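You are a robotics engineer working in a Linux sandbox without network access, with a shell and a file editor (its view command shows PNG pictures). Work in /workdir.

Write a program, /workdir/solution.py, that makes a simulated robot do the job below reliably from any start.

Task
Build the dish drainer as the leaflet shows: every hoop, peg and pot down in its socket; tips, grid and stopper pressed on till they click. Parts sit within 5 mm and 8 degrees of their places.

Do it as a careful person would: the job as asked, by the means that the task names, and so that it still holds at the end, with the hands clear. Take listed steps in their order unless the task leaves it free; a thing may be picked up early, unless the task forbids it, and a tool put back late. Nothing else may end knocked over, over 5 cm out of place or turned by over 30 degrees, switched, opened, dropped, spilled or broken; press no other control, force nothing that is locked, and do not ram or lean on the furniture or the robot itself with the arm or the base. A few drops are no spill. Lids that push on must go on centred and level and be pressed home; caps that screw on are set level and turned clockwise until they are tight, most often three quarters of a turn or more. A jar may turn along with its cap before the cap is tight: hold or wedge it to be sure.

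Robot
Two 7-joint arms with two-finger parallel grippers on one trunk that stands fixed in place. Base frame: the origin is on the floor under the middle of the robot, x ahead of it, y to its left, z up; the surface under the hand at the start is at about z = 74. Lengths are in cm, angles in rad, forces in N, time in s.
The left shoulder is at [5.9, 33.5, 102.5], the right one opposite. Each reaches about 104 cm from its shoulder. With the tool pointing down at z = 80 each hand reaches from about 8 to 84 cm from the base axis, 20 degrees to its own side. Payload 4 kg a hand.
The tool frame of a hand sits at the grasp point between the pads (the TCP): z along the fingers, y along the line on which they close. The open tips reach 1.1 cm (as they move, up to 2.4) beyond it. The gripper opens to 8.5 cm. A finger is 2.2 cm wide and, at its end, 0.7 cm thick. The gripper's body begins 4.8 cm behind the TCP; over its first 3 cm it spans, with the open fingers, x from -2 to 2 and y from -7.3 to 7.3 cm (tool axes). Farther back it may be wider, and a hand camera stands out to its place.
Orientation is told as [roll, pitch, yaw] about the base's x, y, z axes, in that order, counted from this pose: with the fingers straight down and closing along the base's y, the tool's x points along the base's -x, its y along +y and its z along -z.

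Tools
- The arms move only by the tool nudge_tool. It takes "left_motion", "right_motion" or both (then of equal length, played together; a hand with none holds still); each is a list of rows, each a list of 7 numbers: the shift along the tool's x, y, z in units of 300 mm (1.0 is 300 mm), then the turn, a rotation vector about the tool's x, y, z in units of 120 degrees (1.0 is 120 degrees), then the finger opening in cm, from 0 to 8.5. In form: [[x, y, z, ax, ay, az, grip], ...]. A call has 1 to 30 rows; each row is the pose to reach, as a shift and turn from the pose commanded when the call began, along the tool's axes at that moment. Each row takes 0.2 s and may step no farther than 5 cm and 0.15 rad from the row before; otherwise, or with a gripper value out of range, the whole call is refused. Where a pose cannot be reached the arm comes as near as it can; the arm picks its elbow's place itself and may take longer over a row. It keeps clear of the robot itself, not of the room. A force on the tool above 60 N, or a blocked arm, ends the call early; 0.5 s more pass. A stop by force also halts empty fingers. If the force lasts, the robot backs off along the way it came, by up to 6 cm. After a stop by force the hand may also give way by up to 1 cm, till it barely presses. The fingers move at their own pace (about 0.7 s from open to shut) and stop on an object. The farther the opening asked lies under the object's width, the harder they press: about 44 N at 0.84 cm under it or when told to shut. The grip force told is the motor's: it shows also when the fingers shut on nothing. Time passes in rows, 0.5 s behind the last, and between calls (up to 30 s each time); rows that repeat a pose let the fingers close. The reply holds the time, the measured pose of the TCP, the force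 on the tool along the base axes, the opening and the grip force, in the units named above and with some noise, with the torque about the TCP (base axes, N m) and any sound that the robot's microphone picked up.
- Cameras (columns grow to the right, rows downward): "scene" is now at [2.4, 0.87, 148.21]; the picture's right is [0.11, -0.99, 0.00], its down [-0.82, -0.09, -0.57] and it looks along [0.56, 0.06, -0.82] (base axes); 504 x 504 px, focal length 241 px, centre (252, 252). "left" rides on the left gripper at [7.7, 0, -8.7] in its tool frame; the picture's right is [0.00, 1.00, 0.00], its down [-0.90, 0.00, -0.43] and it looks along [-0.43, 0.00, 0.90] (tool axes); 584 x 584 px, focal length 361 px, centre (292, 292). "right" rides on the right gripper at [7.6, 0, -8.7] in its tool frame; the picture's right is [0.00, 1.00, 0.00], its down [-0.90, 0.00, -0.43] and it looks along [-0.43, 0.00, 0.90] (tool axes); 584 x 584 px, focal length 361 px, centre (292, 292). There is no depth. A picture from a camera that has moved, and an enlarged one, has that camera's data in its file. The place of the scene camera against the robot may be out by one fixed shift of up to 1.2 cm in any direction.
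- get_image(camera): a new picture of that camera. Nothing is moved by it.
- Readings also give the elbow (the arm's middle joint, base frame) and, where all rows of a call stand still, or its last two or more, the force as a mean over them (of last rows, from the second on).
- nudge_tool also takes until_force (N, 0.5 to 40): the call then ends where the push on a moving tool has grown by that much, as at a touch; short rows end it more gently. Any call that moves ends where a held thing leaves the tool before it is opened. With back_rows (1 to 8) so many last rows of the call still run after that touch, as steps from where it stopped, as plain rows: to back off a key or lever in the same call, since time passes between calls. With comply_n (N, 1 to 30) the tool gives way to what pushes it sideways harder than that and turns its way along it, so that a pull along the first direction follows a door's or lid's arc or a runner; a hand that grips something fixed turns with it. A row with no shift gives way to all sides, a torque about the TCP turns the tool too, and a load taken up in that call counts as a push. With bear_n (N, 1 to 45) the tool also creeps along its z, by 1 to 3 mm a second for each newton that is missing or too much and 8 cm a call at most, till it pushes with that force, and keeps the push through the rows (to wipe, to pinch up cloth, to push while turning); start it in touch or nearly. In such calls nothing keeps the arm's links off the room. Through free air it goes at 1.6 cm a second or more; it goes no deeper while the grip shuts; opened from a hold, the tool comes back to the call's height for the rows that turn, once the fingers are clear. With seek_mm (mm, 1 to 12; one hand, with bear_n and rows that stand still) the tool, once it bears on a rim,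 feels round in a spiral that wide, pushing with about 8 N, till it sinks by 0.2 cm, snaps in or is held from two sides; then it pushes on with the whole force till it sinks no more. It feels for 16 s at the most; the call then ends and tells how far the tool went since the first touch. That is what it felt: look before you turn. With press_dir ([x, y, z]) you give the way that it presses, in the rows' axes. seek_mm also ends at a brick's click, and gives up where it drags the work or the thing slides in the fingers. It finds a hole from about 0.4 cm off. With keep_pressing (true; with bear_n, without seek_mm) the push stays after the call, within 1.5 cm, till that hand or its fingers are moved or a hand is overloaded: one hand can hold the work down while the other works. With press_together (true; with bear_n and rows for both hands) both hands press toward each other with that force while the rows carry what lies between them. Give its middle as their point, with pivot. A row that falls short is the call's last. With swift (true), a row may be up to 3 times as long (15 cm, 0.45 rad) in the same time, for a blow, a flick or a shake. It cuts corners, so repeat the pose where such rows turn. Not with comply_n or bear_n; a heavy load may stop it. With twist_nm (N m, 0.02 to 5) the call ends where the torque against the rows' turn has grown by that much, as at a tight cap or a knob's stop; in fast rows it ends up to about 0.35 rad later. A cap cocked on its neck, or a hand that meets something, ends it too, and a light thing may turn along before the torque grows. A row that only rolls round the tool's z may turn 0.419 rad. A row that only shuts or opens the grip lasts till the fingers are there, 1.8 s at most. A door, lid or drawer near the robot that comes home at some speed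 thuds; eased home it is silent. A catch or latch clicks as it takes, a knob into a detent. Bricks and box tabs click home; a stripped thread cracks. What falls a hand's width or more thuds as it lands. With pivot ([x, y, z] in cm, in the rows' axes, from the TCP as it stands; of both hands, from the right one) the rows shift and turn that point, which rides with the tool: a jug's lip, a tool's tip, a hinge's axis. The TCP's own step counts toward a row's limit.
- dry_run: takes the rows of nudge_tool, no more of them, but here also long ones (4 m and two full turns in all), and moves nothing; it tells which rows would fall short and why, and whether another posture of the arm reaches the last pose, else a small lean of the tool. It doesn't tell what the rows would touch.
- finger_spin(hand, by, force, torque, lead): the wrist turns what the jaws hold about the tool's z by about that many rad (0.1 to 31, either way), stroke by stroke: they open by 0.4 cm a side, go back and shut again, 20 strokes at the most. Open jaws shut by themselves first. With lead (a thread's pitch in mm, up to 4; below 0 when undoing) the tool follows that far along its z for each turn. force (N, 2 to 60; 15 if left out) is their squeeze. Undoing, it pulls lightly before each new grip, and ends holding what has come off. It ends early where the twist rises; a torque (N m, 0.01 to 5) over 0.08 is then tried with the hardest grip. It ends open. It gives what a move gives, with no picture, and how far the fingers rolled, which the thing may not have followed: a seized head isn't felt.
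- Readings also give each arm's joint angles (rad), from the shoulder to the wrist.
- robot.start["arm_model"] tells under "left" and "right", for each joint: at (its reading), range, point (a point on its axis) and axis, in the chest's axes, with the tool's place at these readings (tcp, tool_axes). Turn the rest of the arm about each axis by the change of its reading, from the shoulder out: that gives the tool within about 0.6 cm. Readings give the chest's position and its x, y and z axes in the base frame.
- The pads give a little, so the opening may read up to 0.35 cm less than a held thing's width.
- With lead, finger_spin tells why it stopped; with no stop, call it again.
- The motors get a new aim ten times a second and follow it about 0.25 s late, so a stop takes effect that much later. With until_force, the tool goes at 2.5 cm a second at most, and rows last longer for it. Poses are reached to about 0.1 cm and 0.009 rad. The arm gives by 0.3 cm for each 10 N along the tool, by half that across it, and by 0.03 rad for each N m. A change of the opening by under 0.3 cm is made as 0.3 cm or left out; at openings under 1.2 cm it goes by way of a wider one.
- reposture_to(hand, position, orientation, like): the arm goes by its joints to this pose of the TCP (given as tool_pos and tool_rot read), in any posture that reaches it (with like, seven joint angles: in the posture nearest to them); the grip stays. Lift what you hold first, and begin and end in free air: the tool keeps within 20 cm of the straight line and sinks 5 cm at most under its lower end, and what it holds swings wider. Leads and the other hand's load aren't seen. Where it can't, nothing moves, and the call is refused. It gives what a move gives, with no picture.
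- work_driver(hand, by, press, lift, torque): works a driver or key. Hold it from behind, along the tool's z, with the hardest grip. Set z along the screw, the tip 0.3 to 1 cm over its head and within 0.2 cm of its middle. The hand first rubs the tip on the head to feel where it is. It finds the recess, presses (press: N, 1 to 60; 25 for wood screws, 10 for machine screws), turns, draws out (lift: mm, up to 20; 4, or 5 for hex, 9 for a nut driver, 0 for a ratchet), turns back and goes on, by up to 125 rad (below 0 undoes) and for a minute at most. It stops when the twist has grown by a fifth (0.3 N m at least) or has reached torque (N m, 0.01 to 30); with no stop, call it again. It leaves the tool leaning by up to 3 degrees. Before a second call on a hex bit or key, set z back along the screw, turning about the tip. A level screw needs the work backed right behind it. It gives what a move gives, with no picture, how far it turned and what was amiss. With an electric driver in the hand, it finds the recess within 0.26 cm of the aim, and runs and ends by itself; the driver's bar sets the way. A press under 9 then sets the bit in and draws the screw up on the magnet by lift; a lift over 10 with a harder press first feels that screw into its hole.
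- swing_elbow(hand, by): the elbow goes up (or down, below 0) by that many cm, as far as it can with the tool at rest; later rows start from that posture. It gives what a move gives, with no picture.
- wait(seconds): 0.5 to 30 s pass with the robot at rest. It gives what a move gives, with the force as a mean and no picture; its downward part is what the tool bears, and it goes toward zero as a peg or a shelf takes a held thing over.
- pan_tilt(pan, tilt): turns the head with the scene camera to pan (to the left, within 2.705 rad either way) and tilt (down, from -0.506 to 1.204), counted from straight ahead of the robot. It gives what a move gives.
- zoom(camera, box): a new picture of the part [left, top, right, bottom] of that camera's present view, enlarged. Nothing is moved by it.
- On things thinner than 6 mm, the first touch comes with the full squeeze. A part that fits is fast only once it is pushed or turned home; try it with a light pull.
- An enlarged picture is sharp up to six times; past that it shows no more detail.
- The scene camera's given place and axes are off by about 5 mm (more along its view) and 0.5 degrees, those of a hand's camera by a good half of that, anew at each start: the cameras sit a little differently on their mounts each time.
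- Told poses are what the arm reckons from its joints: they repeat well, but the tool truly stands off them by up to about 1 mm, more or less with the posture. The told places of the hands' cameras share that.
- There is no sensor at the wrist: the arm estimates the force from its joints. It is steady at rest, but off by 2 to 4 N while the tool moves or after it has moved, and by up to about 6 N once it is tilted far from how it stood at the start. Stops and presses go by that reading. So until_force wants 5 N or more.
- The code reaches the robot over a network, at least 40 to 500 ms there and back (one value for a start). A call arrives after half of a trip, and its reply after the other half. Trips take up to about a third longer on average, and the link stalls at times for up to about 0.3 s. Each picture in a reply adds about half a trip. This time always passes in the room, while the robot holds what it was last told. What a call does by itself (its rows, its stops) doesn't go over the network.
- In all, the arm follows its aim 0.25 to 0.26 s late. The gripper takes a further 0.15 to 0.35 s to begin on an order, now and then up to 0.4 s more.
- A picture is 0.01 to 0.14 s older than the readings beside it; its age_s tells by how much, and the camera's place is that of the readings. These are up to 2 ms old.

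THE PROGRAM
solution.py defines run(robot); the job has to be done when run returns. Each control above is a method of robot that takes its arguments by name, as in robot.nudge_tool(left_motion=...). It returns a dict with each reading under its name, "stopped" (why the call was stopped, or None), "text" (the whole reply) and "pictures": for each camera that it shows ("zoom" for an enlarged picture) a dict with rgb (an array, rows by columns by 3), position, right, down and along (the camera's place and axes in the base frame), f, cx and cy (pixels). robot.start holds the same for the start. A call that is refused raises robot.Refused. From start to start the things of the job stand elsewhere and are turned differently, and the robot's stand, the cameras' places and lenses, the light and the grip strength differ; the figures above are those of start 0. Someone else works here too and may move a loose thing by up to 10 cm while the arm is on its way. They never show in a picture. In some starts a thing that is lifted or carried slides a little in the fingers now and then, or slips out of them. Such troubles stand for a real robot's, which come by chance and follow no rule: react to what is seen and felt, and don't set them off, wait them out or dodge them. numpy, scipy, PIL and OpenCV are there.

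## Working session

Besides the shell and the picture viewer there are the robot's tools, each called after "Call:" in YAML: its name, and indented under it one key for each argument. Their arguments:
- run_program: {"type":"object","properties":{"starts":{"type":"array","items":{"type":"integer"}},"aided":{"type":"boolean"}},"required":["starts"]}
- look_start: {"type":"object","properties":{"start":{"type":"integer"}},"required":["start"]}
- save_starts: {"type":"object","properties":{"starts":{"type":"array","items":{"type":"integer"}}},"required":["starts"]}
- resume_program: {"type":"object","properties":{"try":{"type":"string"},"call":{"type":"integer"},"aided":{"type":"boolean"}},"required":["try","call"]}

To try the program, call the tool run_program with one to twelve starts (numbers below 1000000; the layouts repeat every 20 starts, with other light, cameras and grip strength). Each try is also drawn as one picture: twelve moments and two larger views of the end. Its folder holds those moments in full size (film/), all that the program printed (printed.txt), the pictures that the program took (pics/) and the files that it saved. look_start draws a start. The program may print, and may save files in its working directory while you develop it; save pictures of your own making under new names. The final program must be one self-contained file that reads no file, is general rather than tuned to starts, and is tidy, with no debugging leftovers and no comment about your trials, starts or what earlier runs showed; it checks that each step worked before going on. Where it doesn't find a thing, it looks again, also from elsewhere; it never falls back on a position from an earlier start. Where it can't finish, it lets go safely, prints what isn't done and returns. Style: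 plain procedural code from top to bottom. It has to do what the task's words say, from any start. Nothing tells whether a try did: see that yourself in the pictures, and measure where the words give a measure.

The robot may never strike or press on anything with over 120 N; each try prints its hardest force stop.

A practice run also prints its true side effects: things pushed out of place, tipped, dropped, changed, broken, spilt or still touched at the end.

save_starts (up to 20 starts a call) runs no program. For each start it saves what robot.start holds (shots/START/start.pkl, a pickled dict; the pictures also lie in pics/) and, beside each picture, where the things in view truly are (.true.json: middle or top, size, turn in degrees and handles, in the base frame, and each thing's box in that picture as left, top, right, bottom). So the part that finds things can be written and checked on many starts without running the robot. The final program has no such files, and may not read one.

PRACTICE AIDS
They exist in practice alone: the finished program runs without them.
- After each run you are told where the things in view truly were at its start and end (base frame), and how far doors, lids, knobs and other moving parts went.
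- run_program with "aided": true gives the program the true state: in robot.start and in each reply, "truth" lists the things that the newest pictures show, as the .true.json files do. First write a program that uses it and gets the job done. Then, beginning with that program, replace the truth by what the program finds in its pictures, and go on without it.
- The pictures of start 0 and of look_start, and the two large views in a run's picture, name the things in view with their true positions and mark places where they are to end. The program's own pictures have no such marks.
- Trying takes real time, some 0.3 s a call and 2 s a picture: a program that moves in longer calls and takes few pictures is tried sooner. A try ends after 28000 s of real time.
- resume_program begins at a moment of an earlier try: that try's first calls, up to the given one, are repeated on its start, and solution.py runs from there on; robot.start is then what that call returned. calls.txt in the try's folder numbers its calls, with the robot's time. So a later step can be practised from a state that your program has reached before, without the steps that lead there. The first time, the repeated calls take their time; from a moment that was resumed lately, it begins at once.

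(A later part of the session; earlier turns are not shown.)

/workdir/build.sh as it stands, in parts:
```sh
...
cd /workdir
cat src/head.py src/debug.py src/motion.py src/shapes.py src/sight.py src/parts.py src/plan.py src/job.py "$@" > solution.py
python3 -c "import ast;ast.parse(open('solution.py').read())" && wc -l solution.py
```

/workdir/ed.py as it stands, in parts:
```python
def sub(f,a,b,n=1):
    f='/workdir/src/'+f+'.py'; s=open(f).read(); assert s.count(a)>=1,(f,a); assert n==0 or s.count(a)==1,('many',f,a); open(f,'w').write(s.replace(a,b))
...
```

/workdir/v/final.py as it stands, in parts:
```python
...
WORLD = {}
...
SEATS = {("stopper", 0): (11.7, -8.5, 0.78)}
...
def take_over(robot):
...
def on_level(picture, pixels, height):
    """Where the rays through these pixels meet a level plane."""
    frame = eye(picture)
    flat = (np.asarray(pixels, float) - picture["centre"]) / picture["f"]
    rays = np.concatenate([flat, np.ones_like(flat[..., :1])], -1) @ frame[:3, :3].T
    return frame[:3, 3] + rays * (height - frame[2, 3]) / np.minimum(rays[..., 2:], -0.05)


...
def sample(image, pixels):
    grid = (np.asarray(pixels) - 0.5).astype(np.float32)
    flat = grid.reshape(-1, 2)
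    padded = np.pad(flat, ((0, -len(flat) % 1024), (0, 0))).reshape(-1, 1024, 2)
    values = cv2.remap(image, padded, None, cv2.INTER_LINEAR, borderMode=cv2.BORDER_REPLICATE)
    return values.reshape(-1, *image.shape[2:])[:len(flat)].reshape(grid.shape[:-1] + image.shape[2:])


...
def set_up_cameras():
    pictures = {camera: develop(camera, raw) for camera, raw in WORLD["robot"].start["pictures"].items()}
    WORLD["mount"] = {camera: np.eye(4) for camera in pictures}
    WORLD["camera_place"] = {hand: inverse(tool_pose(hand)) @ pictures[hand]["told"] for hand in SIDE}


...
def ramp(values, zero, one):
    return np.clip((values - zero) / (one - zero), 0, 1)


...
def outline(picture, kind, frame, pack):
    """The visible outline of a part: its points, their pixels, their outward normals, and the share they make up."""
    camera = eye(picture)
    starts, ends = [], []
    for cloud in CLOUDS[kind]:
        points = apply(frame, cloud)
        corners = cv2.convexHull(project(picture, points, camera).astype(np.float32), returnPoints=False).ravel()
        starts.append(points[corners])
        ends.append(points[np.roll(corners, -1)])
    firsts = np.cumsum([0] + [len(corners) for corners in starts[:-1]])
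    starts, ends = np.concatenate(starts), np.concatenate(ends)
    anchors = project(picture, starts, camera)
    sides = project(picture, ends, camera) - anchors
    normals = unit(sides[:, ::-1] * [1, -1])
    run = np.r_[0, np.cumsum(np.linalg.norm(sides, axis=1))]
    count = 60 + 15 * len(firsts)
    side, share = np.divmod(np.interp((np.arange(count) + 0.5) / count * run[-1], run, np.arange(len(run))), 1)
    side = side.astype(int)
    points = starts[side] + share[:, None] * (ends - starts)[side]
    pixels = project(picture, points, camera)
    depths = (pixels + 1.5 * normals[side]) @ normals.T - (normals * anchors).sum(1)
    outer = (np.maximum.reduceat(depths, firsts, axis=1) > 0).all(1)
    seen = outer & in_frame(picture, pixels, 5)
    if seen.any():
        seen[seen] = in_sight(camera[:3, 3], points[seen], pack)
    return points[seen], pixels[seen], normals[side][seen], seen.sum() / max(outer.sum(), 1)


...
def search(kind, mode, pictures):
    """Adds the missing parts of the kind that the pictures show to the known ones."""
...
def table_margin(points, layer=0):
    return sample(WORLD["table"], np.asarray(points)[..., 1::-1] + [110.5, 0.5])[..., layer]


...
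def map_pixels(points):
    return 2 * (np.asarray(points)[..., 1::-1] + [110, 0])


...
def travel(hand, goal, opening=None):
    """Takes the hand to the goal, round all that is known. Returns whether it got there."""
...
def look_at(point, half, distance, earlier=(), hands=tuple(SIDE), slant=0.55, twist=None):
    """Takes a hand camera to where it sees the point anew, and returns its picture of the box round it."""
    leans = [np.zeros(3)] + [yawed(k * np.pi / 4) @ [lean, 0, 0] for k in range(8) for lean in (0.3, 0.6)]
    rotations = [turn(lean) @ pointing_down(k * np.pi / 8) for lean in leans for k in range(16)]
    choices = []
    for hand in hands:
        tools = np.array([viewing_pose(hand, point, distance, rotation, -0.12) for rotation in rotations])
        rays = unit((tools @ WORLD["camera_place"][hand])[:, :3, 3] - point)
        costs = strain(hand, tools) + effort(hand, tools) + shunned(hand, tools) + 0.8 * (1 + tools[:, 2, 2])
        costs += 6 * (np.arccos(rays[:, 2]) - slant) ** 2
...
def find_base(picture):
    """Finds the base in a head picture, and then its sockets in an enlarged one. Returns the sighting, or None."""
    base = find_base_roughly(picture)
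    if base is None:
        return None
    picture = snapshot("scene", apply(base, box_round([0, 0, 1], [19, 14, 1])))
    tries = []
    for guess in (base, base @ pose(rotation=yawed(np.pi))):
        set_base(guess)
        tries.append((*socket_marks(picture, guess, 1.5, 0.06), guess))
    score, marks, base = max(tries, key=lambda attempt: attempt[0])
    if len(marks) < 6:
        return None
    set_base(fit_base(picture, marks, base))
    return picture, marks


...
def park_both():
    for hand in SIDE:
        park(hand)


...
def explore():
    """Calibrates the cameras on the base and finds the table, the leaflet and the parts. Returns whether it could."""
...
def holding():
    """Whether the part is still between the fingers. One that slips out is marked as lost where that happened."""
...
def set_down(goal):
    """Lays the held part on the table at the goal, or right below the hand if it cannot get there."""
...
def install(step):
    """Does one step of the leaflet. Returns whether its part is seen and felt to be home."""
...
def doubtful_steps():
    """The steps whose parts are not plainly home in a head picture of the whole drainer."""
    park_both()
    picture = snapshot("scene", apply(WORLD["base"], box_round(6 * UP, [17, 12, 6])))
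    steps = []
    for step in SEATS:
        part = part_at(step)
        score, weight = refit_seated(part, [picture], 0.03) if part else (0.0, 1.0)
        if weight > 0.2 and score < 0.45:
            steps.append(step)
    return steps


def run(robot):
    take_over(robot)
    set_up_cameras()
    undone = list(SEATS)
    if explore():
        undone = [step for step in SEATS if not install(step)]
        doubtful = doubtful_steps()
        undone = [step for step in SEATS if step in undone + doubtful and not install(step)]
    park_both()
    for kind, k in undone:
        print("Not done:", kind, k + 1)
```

```bash
cd /workdir; sed -n 1,94p src/shapes.py; sed -n '1598p;1754p' v/final.py; sed -n 294,316p src/plan.py
```

```text
# ---------------------------------------------------------------- shapes
# A piece is a convex body of revolution: (frame, rings), each ring a height and a radius.
# A solid is an upright slab with rounded corners: (frame, half sizes of its core, corner radius).

def frame_along(origin, axis):
    """A frame with its z along the axis and its y level."""
    axis = unit(axis)
    return pose(origin, yawed(np.arctan2(axis[1], axis[0])) @ turn([0, np.arccos(np.clip(axis[2], -1, 1)), 0]))


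def lathe(*rings):
    return np.eye(4), np.array(rings, float)


def rod(start, end, radius):
    length = np.linalg.norm(np.subtract(end, start))
    return frame_along(start, np.subtract(end, start)), np.array([[0, radius], [length, radius]])


def hoop_pieces(height):
    bend = [(2.25 + 2.25 * np.cos(a), height - 2.85 + 2.25 * np.sin(a)) for a in np.linspace(0, np.pi / 2, 4)]
    line = [(0, y, z) for y, z in [(4.5, 1.9)] + bend + [(-y, z) for y, z in bend[::-1]] + [(-4.5, 1.9)]]
    return ([rod((0, y, 0), (0, y, 1.9), 0.42) for y in (-4.5, 4.5)]
            + [rod(a, b, 0.6) for a, b in zip(line, line[1:])])


def piece_points(piece, count=32):
    frame, rings = piece
    angles = np.arange(count) * 2 * np.pi / count
    return apply(frame, np.concatenate([np.c_[r * np.cos(angles), r * np.sin(angles), np.full(count, z)]
                                        for z, r in rings]))


def piece_solid(piece):
    frame, rings = piece
    low, high = rings[0, 0], rings[-1, 0]
    return frame @ pose([0, 0, (low + high) / 2]), np.array([0, 0, (high - low) / 2]), rings[:, 1].max()


def block(low, high, radius=0.0):
    low, high = np.minimum(low, high), np.maximum(low, high)
    return pose((low + high) / 2), (high - low) / 2 - [radius, radius, 0], radius


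def placed(frame, solids):
    return [(frame @ own, half, radius) for own, half, radius in solids]


def packed(solids):
    frames, halves, radii = (np.array(column, np.float32) for column in zip(*solids))
    return frames[:, :3, :3], -np.einsum("ni,nij->nj", frames[:, :3, 3], frames[:, :3, :3]), halves, radii


def distances(pack, points):
    """Signed distance of each point (columns) from each solid (rows)."""
    rotations, shifts, halves, radii = pack
    beyond = np.abs(np.asarray(points, np.float32) @ rotations + shifts[:, None]) - halves[:, None]
    x, y, z = beyond[..., 0], beyond[..., 1], beyond[..., 2]
    side = np.hypot(np.maximum(x, 0), np.maximum(y, 0)) + np.minimum(np.maximum(x, y), 0) - radii[:, None]
    return np.hypot(np.maximum(side, 0), np.maximum(z, 0)) + np.minimum(np.maximum(side, z), 0)


def piece_surface(piece, spacing):
    frame, rings = piece
    profile = np.r_[[[rings[0, 0], 0]], rings, [[rings[-1, 0], 0]]]
    steps = [np.linspace(a, b, int(np.linalg.norm(b - a) / spacing) + 1, endpoint=False)
             for a, b in zip(profile, profile[1:])]
    return np.concatenate([piece_points((frame, [ring]), int(6.3 * ring[1] / spacing) + 2)
                           for ring in np.concatenate(steps)])


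PIECES = {
    "stopper": [lathe((0, 0.63), (0.12, 0.75), (0.85, 0.75)), lathe((0.85, 1.4), (1.15, 1.4)),
                lathe((1.15, 0.7), (2.5, 0.78), (2.7, 0.6))],
    "tall hoop": hoop_pieces(11.47),
    "low hoop": hoop_pieces(8.17),
    "peg": [lathe((0, 0.42), (0.12, 0.52), (1.9, 0.52)), lathe((1.9, 0.72), (10.0, 0.72)),
            lathe((10.0, 0.47), (10.7, 0.47), (10.8, 0.37))],
    "tip": [lathe((0, 1.05), (0.85, 1.05), (1.35, 1.0), (1.88, 0.56))],
    "cutlery pot": [lathe((0, 2.47), (0.2, 2.65), (9.8, 2.65))],
    "grid": [lathe((0, 3.0), (0.85, 3.0), (1.25, 2.95))],
    "brush pot": [lathe((0, 2.47), (0.2, 2.65), (6.6, 2.65))],
}
CLOUDS = {kind: [piece_points(piece) for piece in pieces] for kind, pieces in PIECES.items()}
HEIGHT = {kind: np.concatenate(clouds)[:, 2].max() for kind, clouds in CLOUDS.items()}
SURFACE = {kind: np.concatenate([piece_surface(piece, 0.4 if HEIGHT[kind] < 3 else 0.8) for piece in pieces])
           for kind, pieces in PIECES.items()}


def finger_length(opening):
    """How far the fingertips reach beyond the TCP."""
    return np.sqrt(5.75 ** 2 - (opening / 2 - 0.57) ** 2) - 3.3
        return sample(clutter, map_pixels(places)).mean() + ramp(radius, 55, 85) + 3 * ramp(table_margin(places).min(), 8, 2)
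    for place in [None, near] + [WORLD["base"][:3, 3] + [x, y, 0] for x, y in ((0, 0), (5, -35), (5, 35), (25, -30), (25, 30))]:
            costs += 4 * (swing_and_twist(hand, tools)[2] - twist) ** 2
        for picture in earlier:
            costs += 3 * ramp(np.arccos(np.clip(rays @ unit(eye(picture)[:3, 3] - point), -1, 1)), 1.4 * slant, 0) ** 2
        pack = obstacles(hand)
        near = np.asarray(point) + 0.3 * CUBE * np.minimum(half, 4)
        sights = packed([solid for solid in scene_solids() if distances(packed([solid]), [point]).min() > 1.5])
        for n in np.argsort(costs)[:40]:
            if costs[n] < min([cost for cost, _, _ in choices], default=50):
                camera = (tools[n] @ WORLD["camera_place"][hand])[:3, 3]
                hidden = 1 - in_sight(camera, near, sights).mean()
                tight = room(pack, tools[n], *moving_points(hand, 8.5)) < 1.5
                choices.append((costs[n] + 3 * hidden + 100 * tight, hand, tools[n]))
    cost, hand, tool = min(choices, key=lambda choice: choice[0], default=(np.inf, None, None))
    if cost > 50:
        return look_at(point, half, distance + 8, earlier, hands, slant, twist) if distance < 50 else None
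    if not travel(hand, tool):
        WORLD["shunned"].append((hand, tool))
    return snapshot(hand, box_round(point, half))


# ---------------------------------------------------------------- choosing grasps

def pinches(kind, bar, stretch, heights, angles, sideways, depths):
```

```bash
cd /workdir; cat > e2.py <<'EOF'
from ed import *
import re
s=open('src/sight.py').read()
m=re.search(r'def on_level.*?\n\n\n',s,re.S); open('src/sight.py','w').write(s.replace(m.group(0),'')); open('src/debug.py','a').write('\n'+m.group(0))
sub('shapes','''def piece(''','''def piece(''') if 'def piece(' in open('src/shapes.py').read() else None
sub('plan','''    if cost > 50:
        return look_at(point, half, distance + 8, earlier, hands, slant, twist) if distance < 50 else None
    if not travel(hand, tool):''','''    if cost > 50 and distance < 50:
        return look_at(point, half, distance + 8, earlier, hands, slant, twist)
    if cost > 50:
        hand = "scene"
    elif not travel(hand, tool):''')
sub('plan','''    """Takes a hand camera to where it sees the point anew, and returns its picture of the box round it."""''','''    """A picture of the box round the point, from a hand taken to a new angle; from the head if no hand gets there."""''')
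sub('plan','''        return sample(clutter, map_pixels(places)).mean() + ramp(radius, 55, 85) + 3 * ramp(table_margin(places).min(), 8, 2)
''','''        crowded = sample(clutter, map_pixels(places)).mean()
        return crowded + ramp(radius, 55, 85) + 3 * ramp(table_margin(places).min(), 8, 2)
''')
sub('job','''    for place in [None, near] + [WORLD["base"][:3, 3] + [x, y, 0] for x, y in ((0, 0), (5, -35), (5, 35), (25, -30), (25, 30))]:
''','''    places = WORLD["base"][:3, 3] + [[0, 0, 0], [5, -35, 0], [5, 35, 0], [25, -30, 0], [25, 30, 0]]
    for place in [None, near, *places]:
''')
sub('job','''    score, marks, base = max(tries,''','''    _, marks, base = max(tries,''')
sub('parts','''    run = np.r_[0, np.cumsum(np.linalg.norm(sides, axis=1))]''','''    walk = np.r_[0, np.cumsum(np.linalg.norm(sides, axis=1))]''')
sub('parts','''count * run[-1], run, np.arange(len(run))), 1)''','''count * walk[-1], walk, np.arange(len(walk))), 1)''')
sub('job','''def run(robot):
    take_over(robot)
    set_up_cameras()
    undone = list(SEATS)
    if explore():
        undone = [step for step in SEATS if not install(step)]
        doubtful = doubtful_steps()
        undone = [step for step in SEATS if step in undone + doubtful and not install(step)]
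    park_both()
    for kind, k in undone:
        print("Not done:", kind, k + 1)
''','''def run(robot):
    take_over(robot)
    set_up_cameras()
    done = set()
    try:
        if explore():
            for step in SEATS:
                done |= {step} if install(step) else set()
            done -= set(doubtful_steps())
            for step in SEATS:
                done |= {step} if step in done or install(step) else set()
    except robot.Refused as refusal:
        print("The robot refused:", refusal)
        if holding():
            set_down(None)
    park_both()
    for kind, k in SEATS:
        if (kind, k) not in done:
            print("Not done:", kind, k + 1)
''')
sub('job','''                done |= {step} if install(step) else set()
''','''                if install(step):
                    done.add(step)
''')
sub('job','''                done |= {step} if step in done or install(step) else set()
''','''                if step not in done and install(step):
                    done.add(step)
''')
sub('job','''    """The steps whose parts are not plainly home in a head picture of the whole drainer."""''','''    """The steps whose parts are not plainly home in a head picture of the whole drainer."""''')
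sub('job','''            done -= set(doubtful_steps())''','''            done.difference_update(doubtful_steps())''')
EOF
python3 e2.py; python3 final.py v/final.py; ./build.sh; timeout 550 python3 mock.py 4 3 2>&1 | tail -5
```

```text
unused top: []
shadows in piece_points {'piece'}
shadows in piece_solid {'piece'}
shadows in piece_surface {'piece'}
shadows in part_solids {'piece'}
unused in colour_volume {'layer'}
shadows in hand_points {'clouds'}
UNDEFINED in run {'refusal'}
long: [] lines 2149
2276 solution.py
DROPPED tall hoop [48.73 34.67 90.59]
mock 4 sim 713 cpu 65 picks 20 seated 16
rss MB 232
```

Call:
run_program:
  starts: [100,101,102,103,104,105,106,107,108,109,110]
  aided: true

```text
start 100: the program ran to its end; ended at 823 s after 500 calls; force stops 0; side effects: none; picture: runs/021_start100/film.png
truly, at the start (base frame, cm): drainer base middle [50.9, 11.0, 75.3], turned -90.0 degrees; tall hoop middle [42.8, 49.5, 80.6], turned -90.0 degrees; tall hoop middle [57.8, 49.6, 80.6], turned -90.0 degrees; tall hoop middle [42.9, 42.0, 80.6], turned -90.0 degrees; low hoop middle [57.9, 42.1, 78.9], turned -90.0 degrees; low hoop middle [42.9, 34.5, 78.9], turned -90.0 degrees; low hoop middle [57.9, 34.6, 78.9], turned -90.0 degrees; glass peg middle [37.8, -24.8, 80.2], turned -92.0 degrees; glass peg middle [44.0, -25.1, 80.2], turned -92.0 degrees; glass peg middle [50.1, -25.3, 80.2], turned -92.0 degrees; cutlery pot middle [71.5, -33.3, 76.7], turned -102.0 degrees; brush pot middle [53.6, -15.4, 78.1], turned 29.0 degrees; peg tip middle [62.3, -14.1, 75.7], turned -178.0 degrees; peg tip middle [37.3, -16.4, 75.7], turned -103.0 degrees; peg tip middle [33.6, -32.0, 75.7], turned -97.0 degrees; cutlery grid middle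 [31.3, -37.5, 75.0], turned 90.0 degrees
truly, at the end (base frame, cm): drainer base middle [50.9, 11.1, 75.3], turned -90.0 degrees; tall hoop middle [54.9, 17.9, 80.5], turned -90.0 degrees; tall hoop middle [54.9, 21.4, 80.5], turned -90.0 degrees; tall hoop middle [54.8, 24.9, 80.5], turned -90.0 degrees; low hoop middle [54.9, 7.4, 78.8], turned -90.0 degrees; low hoop middle [54.9, 10.9, 78.8], turned -90.0 degrees; low hoop middle [54.9, 14.4, 78.8], turned -90.0 degrees; glass peg middle [43.0, 16.0, 80.1], turned -57.0 degrees; glass peg middle [43.0, 23.5, 80.1], turned -60.0 degrees; glass peg middle [43.1, 8.5, 80.1], turned -57.0 degrees; cutlery pot middle [57.6, -0.7, 79.6], turned -91.0 degrees; brush pot middle [49.6, -0.6, 78.0], turned 45.0 degrees; peg tip middle [43.0, 16.0, 85.6], turned -138.0 degrees; peg tip middle [43.0, 23.5, 85.6], turned -63.0 degrees; peg tip middle [43.1, 8.5, 85.6], turned -104.0 degrees; cutlery grid middle [57.6, -0.7, 84.3], turned -10.0 degrees

start 101: the program ran to its end; ended at 826 s after 524 calls; force stops 0; side effects: none; picture: runs/021_start101/film.png
truly, at the start (base frame, cm): drainer base middle [36.9, 3.4, 75.3], turned -86.0 degrees; tall hoop middle [30.6, 45.4, 80.6], turned -88.0 degrees; tall hoop middle [45.6, 45.8, 80.6], turned -88.0 degrees; tall hoop middle [30.8, 37.9, 80.6], turned -88.0 degrees; low hoop middle [45.8, 38.3, 78.9], turned -88.0 degrees; low hoop middle [31.0, 30.4, 78.9], turned -88.0 degrees; low hoop middle [46.0, 30.8, 78.9], turned -88.0 degrees; glass peg middle [27.0, -29.5, 80.2], turned -90.0 degrees; glass peg middle [33.2, -29.5, 80.2], turned -90.0 degrees; glass peg middle [39.4, -29.5, 80.2], turned -90.0 degrees; cutlery pot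 middle [60.5, -31.6, 76.7], turned 87.0 degrees; brush pot middle [41.4, -21.5, 78.1], turned -63.0 degrees; peg tip middle [21.3, -20.5, 74.9], turned 59.0 degrees; peg tip middle [46.4, -36.1, 75.7], turned 79.0 degrees; peg tip middle [19.5, -25.8, 74.9], turned -133.0 degrees; cutlery grid middle [33.1, -39.8, 75.4], turned 26.0 degrees
truly, at the end (base frame, cm): drainer base middle [37.0, 3.4, 75.3], turned -86.0 degrees; tall hoop middle [40.5, 10.4, 80.5], turned -86.0 degrees; tall hoop middle [40.3, 13.9, 80.5], turned -86.0 degrees; tall hoop middle [40.0, 17.4, 80.5], turned -86.0 degrees; low hoop middle [41.2, -0.1, 78.8], turned -86.0 degrees; low hoop middle [41.0, 3.4, 78.8], turned -86.0 degrees; low hoop middle [40.7, 6.9, 78.8], turned -86.0 degrees; glass peg middle [28.3, 15.3, 80.1], turned -178.0 degrees; glass peg middle [28.8, 7.8, 80.1], turned -51.0 degrees; glass peg middle [29.4, 0.3, 80.1], turned -42.0 degrees; cutlery pot middle [44.5, -7.9, 79.6], turned 76.0 degrees; brush pot middle [36.5, -8.4, 78.0], turned -34.0 degrees; peg tip middle [28.3, 15.3, 85.6], turned 144.0 degrees; peg tip middle [29.4, 0.3, 85.6], turned 146.0 degrees; peg tip middle [28.8, 7.8, 85.6], turned -13.0 degrees; cutlery grid middle [44.5, -7.9, 84.3], turned 73.0 degrees

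start 102: the program ran to its end; ended at 1052 s after 543 calls; force stops 0; side effects: none; picture: runs/021_start102/film.png
truly, at the start (base frame, cm): drainer base middle [36.3, 1.0, 75.3], turned -177.0 degrees; tall hoop middle [31.2, 45.5, 80.6], turned -93.0 degrees; tall hoop middle [46.1, 44.8, 80.6], turned -93.0 degrees; tall hoop middle [30.8, 38.0, 80.6], turned -93.0 degrees; low hoop middle [45.8, 37.3, 78.9], turned -93.0 degrees; low hoop middle [30.4, 30.5, 78.9], turned -93.0 degrees; low hoop middle [45.4, 29.8, 78.9], turned -93.0 degrees; glass peg middle [27.6, -28.0, 80.2], turned -96.0 degrees; glass peg middle [33.8, -28.6, 80.2], turned -96.0 degrees; glass peg middle [40.0, -29.3, 80.2], turned -96.0 degrees; cutlery pot middle [56.2, -42.0, 79.3], turned 165.0 degrees; brush pot middle [35.3, -17.1, 78.1], turned 87.0 degrees; peg tip middle [22.6, -23.3, 75.3], turned -126.0 degrees; peg tip middle [34.0, -25.1, 75.7], turned 84.0 degrees; peg tip middle [44.2, -29.6, 75.7], turned 158.0 degrees; cutlery grid middle [54.3, -30.1, 75.4], turned 20.0 degrees
truly, at the end (base frame, cm): drainer base middle [36.3, 1.0, 75.3], turned -177.0 degrees; tall hoop middle [43.3, -2.7, 80.5], turned -177.0 degrees; tall hoop middle [46.8, -2.5, 80.5], turned -177.0 degrees; tall hoop middle [50.4, -2.4, 80.5], turned -177.0 degrees; low hoop middle [32.9, -3.2, 78.8], turned -177.0 degrees; low hoop middle [36.3, -3.0, 78.8], turned -177.0 degrees; low hoop middle [39.8, -2.9, 78.8], turned -177.0 degrees; glass peg middle [33.5, 8.6, 80.1], turned -101.0 degrees; glass peg middle [40.9, 9.0, 80.1], turned -177.0 degrees; glass peg middle [48.4, 9.3, 80.1], turned -65.0 degrees; cutlery pot middle [25.0, -6.3, 79.6], turned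 -40.0 degrees; brush pot middle [24.6, 1.7, 78.0], turned 76.0 degrees; peg tip middle [40.9, 9.0, 85.6], turned -5.0 degrees; peg tip middle [48.4, 9.3, 85.6], turned 79.0 degrees; peg tip middle [33.5, 8.6, 85.6], turned -168.0 degrees; cutlery grid middle [25.0, -6.3, 84.3], turned 74.0 degrees

start 103: the program ran to its end; ended at 858 s after 554 calls; force stops 0; side effects: none; picture: runs/021_start103/film.png
truly, at the start (base frame, cm): drainer base middle [48.3, 1.7, 75.3], turned 173.0 degrees; tall hoop middle [41.3, 38.8, 80.6], turned -94.0 degrees; tall hoop middle [56.2, 37.7, 80.6], turned -94.0 degrees; tall hoop middle [40.7, 31.3, 80.6], turned -94.0 degrees; low hoop middle [55.7, 30.2, 78.9], turned -94.0 degrees; low hoop middle [40.1, 23.8, 78.9], turned -94.0 degrees; low hoop middle [55.1, 22.7, 78.9], turned -94.0 degrees; glass peg middle [35.4, -26.9, 80.2], turned -95.0 degrees; glass peg middle [41.6, -27.4, 80.2], turned -95.0 degrees; glass peg middle [47.8, -27.9, 80.2], turned -95.0 degrees; cutlery pot middle [56.1, -30.1, 79.7], turned -94.0 degrees; brush pot middle [60.9, -19.8, 78.1], turned 176.0 degrees; peg tip middle [43.7, -16.4, 75.7], turned 9.0 degrees; peg tip middle [47.6, -21.8, 75.7], turned 72.0 degrees; peg tip middle [63.5, -44.9, 75.0], turned -177.0 degrees; cutlery grid middle [45.6, -39.3, 75.4], turned 81.0 degrees
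truly, at the end (base frame, cm): drainer base middle [48.3, 1.7, 75.3], turned 173.0 degrees; tall hoop middle [54.6, -3.0, 80.5], turned 173.0 degrees; tall hoop middle [58.1, -3.5, 80.5], turned -7.0 degrees; tall hoop middle [61.6, -3.9, 80.5], turned -7.0 degrees; low hoop middle [44.2, -1.8, 78.8], turned 173.0 degrees; low hoop middle [47.6, -2.2, 78.8], turned 173.0 degrees; low hoop middle [51.1, -2.6, 78.8], turned 173.0 degrees; glass peg middle [46.7, 9.7, 80.1], turned -173.0 degrees; glass peg middle [54.2, 8.9, 80.1], turned -69.0 degrees; glass peg middle [61.6, 8.0, 80.1], turned -75.0 degrees; cutlery pot middle [35.9, -3.6, 79.6], turned -57.0 degrees; brush pot middle [36.9, 4.3, 78.0], turned -150.0 degrees; peg tip middle [61.6, 8.0, 85.6], turned 39.0 degrees; peg tip middle [46.7, 9.7, 85.6], turned 176.0 degrees; cutlery grid middle [35.9, -3.6, 84.3], turned 131.0 degrees; drain stopper middle [37.7, 11.6, 76.1], turned 80.0 degrees

start 104: the program ran to its end; ended at 652 s after 444 calls; force stops 0; side effects: none; picture: runs/021_start104/film.png
truly, at the start (base frame, cm): drainer base middle [40.1, 7.9, 75.3], turned -82.0 degrees; tall hoop middle [31.3, 48.4, 80.6], turned -92.0 degrees; tall hoop middle [46.3, 47.8, 80.6], turned -92.0 degrees; tall hoop middle [31.0, 40.9, 80.6], turned -92.0 degrees; low hoop middle [46.0, 40.3, 78.9], turned -92.0 degrees; low hoop middle [30.7, 33.4, 78.9], turned -92.0 degrees; low hoop middle [45.7, 32.8, 78.9], turned -92.0 degrees; glass peg middle [27.8, -27.2, 80.2], turned -85.0 degrees; glass peg middle [34.0, -26.7, 80.2], turned -85.0 degrees; glass peg middle [40.2, -26.2, 80.2], turned -85.0 degrees; cutlery pot middle [52.3, -36.9, 79.7], turned 50.0 degrees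; brush pot middle [53.8, -21.1, 78.1], turned 83.0 degrees; peg tip middle [42.3, -21.8, 75.7], turned -34.0 degrees; peg tip middle [37.3, -22.1, 75.7], turned 158.0 degrees; peg tip middle [31.9, -15.0, 75.7], turned -60.0 degrees; cutlery grid middle [41.4, -34.1, 75.4], turned -85.0 degrees
truly, at the end (base frame, cm): drainer base middle [40.0, 7.9, 75.3], turned -82.0 degrees; tall hoop middle [43.0, 15.2, 80.5], turned -82.0 degrees; tall hoop middle [42.5, 18.7, 80.5], turned -82.0 degrees; tall hoop middle [42.0, 22.2, 80.5], turned -82.0 degrees; low hoop middle [44.5, 4.8, 78.8], turned -82.0 degrees; low hoop middle [44.1, 8.3, 78.8], turned -82.0 degrees; low hoop middle [43.5, 11.8, 78.8], turned -82.0 degrees; glass peg middle [32.7, 4.3, 80.1], turned -86.0 degrees; glass peg middle [30.5, 19.1, 80.1], turned -161.0 degrees; glass peg middle [31.6, 11.7, 80.1], turned -33.0 degrees; cutlery pot middle [48.5, -2.6, 79.6], turned 84.0 degrees; brush pot middle [40.5, -3.8, 78.0], turned 112.0 degrees; peg tip middle [32.7, 4.3, 85.6], turned -1.0 degrees; peg tip middle [31.6, 11.7, 85.6], turned -169.0 degrees; peg tip middle [30.5, 19.1, 85.6], turned -165.0 degrees; cutlery grid middle [48.5, -2.6, 84.3], turned -46.0 degrees

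start 105: the program ran to its end; ended at 1007 s after 554 calls; force stops 0; side effects: none; picture: runs/021_start105/film.png
truly, at the start (base frame, cm): drainer base middle [61.7, 9.1, 75.3], turned -96.0 degrees; tall hoop middle [51.0, 49.4, 80.6], turned -89.0 degrees; tall hoop middle [66.0, 49.7, 80.6], turned -89.0 degrees; tall hoop middle [51.1, 41.9, 80.6], turned -89.0 degrees; low hoop middle [66.1, 42.2, 78.9], turned -89.0 degrees; low hoop middle [51.3, 34.4, 78.9], turned -89.0 degrees; low hoop middle [66.3, 34.7, 78.9], turned -89.0 degrees; glass peg middle [46.7, -24.7, 80.2], turned -87.0 degrees; glass peg middle [52.8, -24.4, 80.2], turned -87.0 degrees; glass peg middle [59.0, -24.0, 80.2], turned -87.0 degrees; cutlery pot middle [69.9, -34.0, 79.7], turned 142.0 degrees; brush pot middle [66.0, -17.3, 78.1], turned 115.0 degrees; peg tip middle [47.6, -12.9, 75.7], turned 84.0 degrees; peg tip middle [44.2, -17.8, 75.7], turned -120.0 degrees; peg tip middle [76.6, -13.1, 74.9], turned 98.0 degrees; cutlery grid middle [56.0, -37.2, 75.2], turned -111.0 degrees
truly, at the end (base frame, cm): drainer base middle [61.7, 9.1, 75.3], turned -96.0 degrees; tall hoop middle [66.4, 15.5, 80.5], turned -96.0 degrees; tall hoop middle [66.8, 18.9, 80.5], turned -96.0 degrees; tall hoop middle [67.2, 22.4, 80.5], turned -96.0 degrees; low hoop middle [65.4, 5.0, 78.8], turned -96.0 degrees; low hoop middle [65.7, 8.5, 78.8], turned -96.0 degrees; low hoop middle [66.1, 12.0, 78.8], turned -96.0 degrees; glass peg middle [53.7, 7.4, 80.1], turned -62.0 degrees; glass peg middle [54.5, 14.9, 80.1], turned -51.0 degrees; glass peg middle [55.3, 22.4, 80.1], turned -61.0 degrees; cutlery pot middle [67.4, -3.2, 79.6], turned 169.0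 degrees; brush pot middle [59.4, -2.4, 78.0], turned 92.0 degrees; peg tip middle [55.3, 22.4, 85.6], turned 123.0 degrees; peg tip middle [54.5, 14.9, 85.6], turned -91.0 degrees; peg tip middle [53.7, 7.4, 85.6], turned -160.0 degrees; cutlery grid middle [67.4, -3.2, 84.3], turned -47.0 degrees

start 106: the program ran to its end; ended at 652 s after 431 calls; force stops 0; side effects: none; picture: runs/021_start106/film.png
truly, at the start (base frame, cm): drainer base middle [48.1, 7.4, 75.3], turned 2.0 degrees; tall hoop middle [42.2, 43.4, 80.6], turned -89.0 degrees; tall hoop middle [57.2, 43.6, 80.6], turned -89.0 degrees; tall hoop middle [42.3, 35.9, 80.6], turned -89.0 degrees; low hoop middle [57.3, 36.1, 78.9], turned -89.0 degrees; low hoop middle [42.4, 28.4, 78.9], turned -89.0 degrees; low hoop middle [57.4, 28.6, 78.9], turned -89.0 degrees; glass peg middle [37.4, -25.8, 80.2], turned -87.0 degrees; glass peg middle [43.6, -25.4, 80.2], turned -87.0 degrees; glass peg middle [49.8, -25.1, 80.2], turned -87.0 degrees; cutlery pot middle [56.3, -32.9, 79.7], turned -170.0 degrees; brush pot middle [58.5, -13.9, 78.1], turned 162.0 degrees; peg tip middle [39.1, -29.1, 75.7], turned 3.0 degrees; peg tip middle [35.6, -35.1, 75.7], turned -42.0 degrees; peg tip middle [47.3, -14.9, 75.7], turned 64.0 degrees; cutlery grid middle [46.9, -37.8, 75.3], turned 3.0 degrees
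truly, at the end (base frame, cm): drainer base middle [48.1, 7.4, 75.3], turned 2.0 degrees; tall hoop middle [37.7, 11.0, 80.5], turned -178.0 degrees; tall hoop middle [41.2, 11.1, 80.5], turned -178.0 degrees; tall hoop middle [34.2, 10.9, 80.5], turned -178.0 degrees; low hoop middle [51.7, 11.5, 78.8], turned -178.0 degrees; low hoop middle [44.7, 11.3, 78.8], turned -178.0 degrees; low hoop middle [48.2, 11.4, 78.8], turned -178.0 degrees; glass peg middle [35.9, -0.9, 80.1], turned -50.0 degrees; glass peg middle [43.4, -0.6, 80.1], turned -63.0 degrees; glass peg middle [50.9, -0.4, 80.1], turned -64.0 degrees; cutlery pot middle [59.6, 14.5, 79.6], turned -77.0 degrees; brush pot middle [60.0, 6.6, 78.0], turned -175.0 degrees; peg tip middle [43.4, -0.6, 85.7], turned 40.0 degrees; peg tip middle [50.9, -0.4, 85.6], turned -2.0 degrees; peg tip middle [35.9, -0.9, 85.6], turned 83.0 degrees; cutlery grid middle [59.6, 14.5, 84.3], turned 137.0 degrees

start 107: the program ran to its end; ended at 769 s after 540 calls; force stops 0; side effects: none; picture: runs/021_start107/film.png
truly, at the start (base frame, cm): drainer base middle [57.7, 2.7, 75.3], turned -88.0 degrees; tall hoop middle [50.9, 42.1, 80.6], turned -88.0 degrees; tall hoop middle [65.9, 42.7, 80.6], turned -88.0 degrees; tall hoop middle [51.3, 34.6, 80.6], turned -88.0 degrees; low hoop middle [66.2, 35.2, 78.9], turned -88.0 degrees; low hoop middle [51.6, 27.1, 78.9], turned -88.0 degrees; low hoop middle [66.6, 27.7, 78.9], turned -88.0 degrees; glass peg middle [46.6, -30.0, 80.2], turned -90.0 degrees; glass peg middle [52.8, -30.1, 80.2], turned -90.0 degrees; glass peg middle [59.0, -30.1, 80.2], turned -90.0 degrees; cutlery pot middle [42.7, -37.3, 79.7], turned -78.0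 degrees; brush pot middle [65.0, -25.7, 78.1], turned 143.0 degrees; peg tip middle [68.3, -41.4, 75.7], turned 155.0 degrees; peg tip middle [73.8, -19.8, 75.7], turned -91.0 degrees; peg tip middle [77.9, -24.9, 74.9], turned -124.0 degrees; cutlery grid middle [58.4, -39.4, 75.4], turned -49.0 degrees
truly, at the end (base frame, cm): drainer base middle [57.8, 2.7, 75.3], turned -88.0 degrees; tall hoop middle [61.6, 9.6, 80.5], turned -88.0 degrees; tall hoop middle [61.5, 13.1, 80.5], turned -88.0 degrees; tall hoop middle [61.3, 16.3, 80.5], turned -88.0 degrees; low hoop middle [61.9, -0.8, 78.8], turned -88.0 degrees; low hoop middle [61.8, 2.7, 78.8], turned -88.0 degrees; low hoop middle [61.6, 6.2, 78.8], turned -88.0 degrees; glass peg middle [49.6, 14.9, 80.1], turned -26.0 degrees; glass peg middle [49.8, 7.4, 80.1], turned -45.0 degrees; glass peg middle [50.0, -0.1, 80.1], turned -55.0 degrees; cutlery pot middle [64.9, -8.8, 79.6], turned -42.0 degrees; brush pot middle [57.0, -8.9, 78.0], turned 163.0 degrees; peg tip middle [50.0, -0.1, 85.6], turned -160.0 degrees; peg tip middle [49.6, 14.9, 85.6], turned -40.0 degrees; peg tip middle [49.8, 7.4, 85.6], turned 139.0 degrees; cutlery grid middle [64.9, -8.8, 84.3], turned -28.0 degrees

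start 108: the program ran to its end; ended at 731 s after 433 calls; force stops 0; side effects: none; picture: runs/021_start108/film.png
truly, at the start (base frame, cm): drainer base middle [48.4, 5.0, 75.3], turned -89.0 degrees; tall hoop middle [41.4, 47.0, 80.6], turned -94.0 degrees; tall hoop middle [56.3, 46.0, 80.6], turned -94.0 degrees; tall hoop middle [40.8, 39.6, 80.6], turned -94.0 degrees; low hoop middle [55.8, 38.5, 78.9], turned -94.0 degrees; low hoop middle [40.3, 32.1, 78.9], turned -94.0 degrees; low hoop middle [55.3, 31.0, 78.9], turned -94.0 degrees; glass peg middle [38.0, -27.2, 80.2], turned -86.0 degrees; glass peg middle [44.2, -26.9, 80.2], turned -86.0 degrees; glass peg middle [50.4, -26.5, 80.2], turned -86.0 degrees; cutlery pot middle [64.9, -24.5, 79.7], turned -43.0 degrees; brush pot middle [40.0, -37.8, 78.1], turned 65.0 degrees; peg tip middle [57.9, -20.1, 75.7], turned -101.0 degrees; peg tip middle [59.3, -16.1, 75.7], turned -66.0 degrees; peg tip middle [40.6, -31.4, 75.7], turned -133.0 degrees; cutlery grid middle [57.8, -37.6, 75.4], turned -58.0 degrees
truly, at the end (base frame, cm): drainer base middle [48.4, 5.0, 75.3], turned -89.0 degrees; tall hoop middle [52.3, 11.9, 80.5], turned -89.0 degrees; tall hoop middle [52.2, 15.4, 80.5], turned -89.0 degrees; tall hoop middle [52.2, 18.9, 80.5], turned -89.0 degrees; low hoop middle [52.5, 1.4, 78.8], turned -89.0 degrees; low hoop middle [52.5, 4.9, 78.8], turned -89.0 degrees; low hoop middle [52.4, 8.4, 78.8], turned -89.0 degrees; glass peg middle [40.5, 9.8, 80.1], turned -41.0 degrees; glass peg middle [40.4, 17.3, 80.1], turned -43.0 degrees; glass peg middle [40.7, 2.3, 80.1], turned -45.0 degrees; cutlery pot middle [55.4, -6.6, 79.6], turned -18.0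 degrees; brush pot middle [47.5, -6.7, 78.0], turned 108.0 degrees; peg tip middle [40.5, 9.8, 85.6], turned -62.0 degrees; peg tip middle [40.4, 17.3, 85.6], turned -33.0 degrees; peg tip middle [40.7, 2.3, 85.6], turned -97.0 degrees; cutlery grid middle [55.4, -6.6, 84.3], turned -25.0 degrees

start 109: the program ran to its end; ended at 845 s after 531 calls; force stops 0; side effects: none; picture: runs/021_start109/film.png
truly, at the start (base frame, cm): drainer base middle [42.5, 14.6, 75.3], turned -90.0 degrees; tall hoop middle [30.1, 52.8, 80.6], turned -87.0 degrees; tall hoop middle [45.1, 53.5, 80.6], turned -87.0 degrees; tall hoop middle [30.5, 45.3, 80.6], turned -87.0 degrees; low hoop middle [45.5, 46.1, 78.9], turned -87.0 degrees; low hoop middle [30.9, 37.8, 78.9], turned -87.0 degrees; low hoop middle [45.8, 38.6, 78.9], turned -87.0 degrees; glass peg middle [27.7, -20.3, 80.2], turned -89.0 degrees; glass peg middle [33.9, -20.1, 80.2], turned -89.0 degrees; glass peg middle [40.1, -20.0, 80.2], turned -89.0 degrees; cutlery pot middle [61.9, -20.1, 76.7], turned -89.0 degrees; brush pot middle [28.8, -11.3, 78.1], turned -57.0 degrees; peg tip middle [28.9, -31.4, 75.7], turned -65.0 degrees; peg tip middle [47.0, -3.8, 75.0], turned 90.0 degrees; peg tip middle [44.2, -17.3, 75.7], turned 149.0 degrees; cutlery grid middle [37.1, -27.6, 75.4], turned -82.0 degrees
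truly, at the end (base frame, cm): drainer base middle [42.6, 14.6, 75.3], turned -90.0 degrees; tall hoop middle [46.5, 21.5, 80.5], turned -90.0 degrees; tall hoop middle [46.5, 25.0, 80.5], turned -89.0 degrees; tall hoop middle [46.5, 28.5, 80.5], turned -90.0 degrees; low hoop middle [46.6, 11.0, 78.8], turned -90.0 degrees; low hoop middle [46.6, 14.5, 78.8], turned -90.0 degrees; low hoop middle [46.5, 18.0, 78.8], turned -90.0 degrees; glass peg middle [34.8, 12.0, 80.1], turned -111.0 degrees; glass peg middle [34.7, 27.0, 80.1], turned -169.0 degrees; glass peg middle [34.7, 19.6, 80.1], turned -46.0 degrees; cutlery pot middle [49.4, 3.0, 79.6], turned 169.0 degrees; brush pot middle [41.5, 2.8, 78.0], turned -66.0 degrees; peg tip middle [34.8, 12.1, 85.6], turned -96.0 degrees; peg tip middle [34.7, 27.0, 85.6], turned 77.0 degrees; peg tip middle [34.7, 19.6, 85.6], turned -166.0 degrees; cutlery grid middle [49.4, 3.0, 84.3], turned -56.0 degrees

start 110: the program ran to its end; ended at 1703 s after 986 calls; force stops 0; side effects: drainer grid on the floor; picture: runs/021_start110/film.png
truly, at the start (base frame, cm): drainer base middle [52.8, -1.7, 75.3], turned -90.0 degrees; tall hoop middle [46.0, 36.0, 80.6], turned -90.0 degrees; tall hoop middle [61.0, 36.0, 80.6], turned -90.0 degrees; tall hoop middle [46.0, 28.5, 80.6], turned -90.0 degrees; low hoop middle [61.0, 28.5, 78.9], turned -90.0 degrees; low hoop middle [46.0, 21.0, 78.9], turned -90.0 degrees; low hoop middle [61.0, 21.0, 78.9], turned -90.0 degrees; glass peg middle [42.0, -34.5, 80.2], turned -90.0 degrees; glass peg middle [48.2, -34.5, 80.2], turned -90.0 degrees; glass peg middle [54.4, -34.5, 80.2], turned -90.0 degrees; cutlery pot middle [71.8, -38.7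, 79.3], turned -101.0 degrees; brush pot middle [67.7, -30.1, 78.1], turned -54.0 degrees; peg tip middle [58.5, -30.2, 75.7], turned -163.0 degrees; peg tip middle [56.9, -22.9, 75.7], turned 2.0 degrees; peg tip middle [51.2, -19.3, 74.9], turned -164.0 degrees; cutlery grid middle [53.6, -44.8, 75.4], turned -164.0 degrees
truly, at the end (base frame, cm): drainer base middle [52.9, -1.8, 75.3], turned -90.0 degrees; tall hoop middle [56.9, 5.0, 80.5], turned -90.0 degrees; tall hoop middle [56.8, 8.5, 80.5], turned 90.0 degrees; tall hoop middle [56.8, 12.0, 80.5], turned -90.0 degrees; low hoop middle [56.9, -5.5, 78.8], turned -90.0 degrees; low hoop middle [56.9, -2.0, 78.8], turned -90.0 degrees; low hoop middle [56.9, 1.6, 78.8], turned -90.0 degrees; glass peg middle [45.1, 10.7, 80.1], turned -37.0 degrees; glass peg middle [45.1, 3.2, 80.1], turned -38.0 degrees; glass peg middle [45.1, -4.3, 80.1], turned -44.0 degrees; brush pot middle [51.7, -13.5, 78.0], turned -34.0 degrees; peg tip middle [45.1, -4.3, 85.6], turned -131.0 degrees; peg tip middle [45.1, 3.2, 85.7], turned 33.0 degrees; peg tip middle [45.1, 10.7, 85.6], turned -73.0 degrees; cutlery grid middle [81.3, -74.4, 0.6], turned 40.0 degrees; drain stopper middle [44.4, -13.5, 76.1], turned 4.0 degrees
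```

```bash
cd /workdir; python3 sm.py 021 | sed -E 's/( h){3,}/ hhh/g; s/(NOWAY SHOVE\? ){2,}/NOWAY-SHOVE?xN /g' | cut -c1-620
```

```text
021_start100 OK 821.4 148 pictures 
    cut0: det det det i
021_start101 OK 824.9 152 pictures 
    tip0: det i | tip1: det det i | cut0: det i
021_start102 OK 1049.1 166 pictures 
    sto0: det det dry dry i | tip0: MISS i | tip1: det LOST[ 49 -34 78] h i
021_start103 OK 857.2 173 pictures 
    tal1: dry i | peg0: MOVED drying board [ 46.9 -27.8  75.2] [ i | tip2: det LOST[ 63 -44 78] h det MISS det det det dry det i
021_start104 OK 650.7 138 pictures 
    gri0: i noclick prT
021_start105 OK 1005.2 163 pictures 
    tip2: det det det det det i | gri0: MISS i
021_start106 OK 651.4 136 pictures 
    
021_start107 OK 768.8 168 pictures 
    tal0: SND LOST[54 23 88] h i | tip1: det det det i
021_start108 OK 729.2 136 pictures 
    
021_start109 OK 844.1 165 pictures 
    None: STR | tip0: det det i | cut0: det i | gri0: MISS h i
021_start110 BAD [(('cutlery pot', 0), 'unseen'), (('grid', 0), [21.6, -60.9, -83.7], 0)] unclicked [] 1701.1 386 pictures 
    None: STR | tal1: SND LOST[58 19 90] h det MOVED low hoop [64.5 28.7 75.4] [array([ i | low2: det i | tip0: det det dry det i | tip2: MISS h i | cut0: i prF prF SND SND h | gri0: LOST[ 57 -24  79] h i hh
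```

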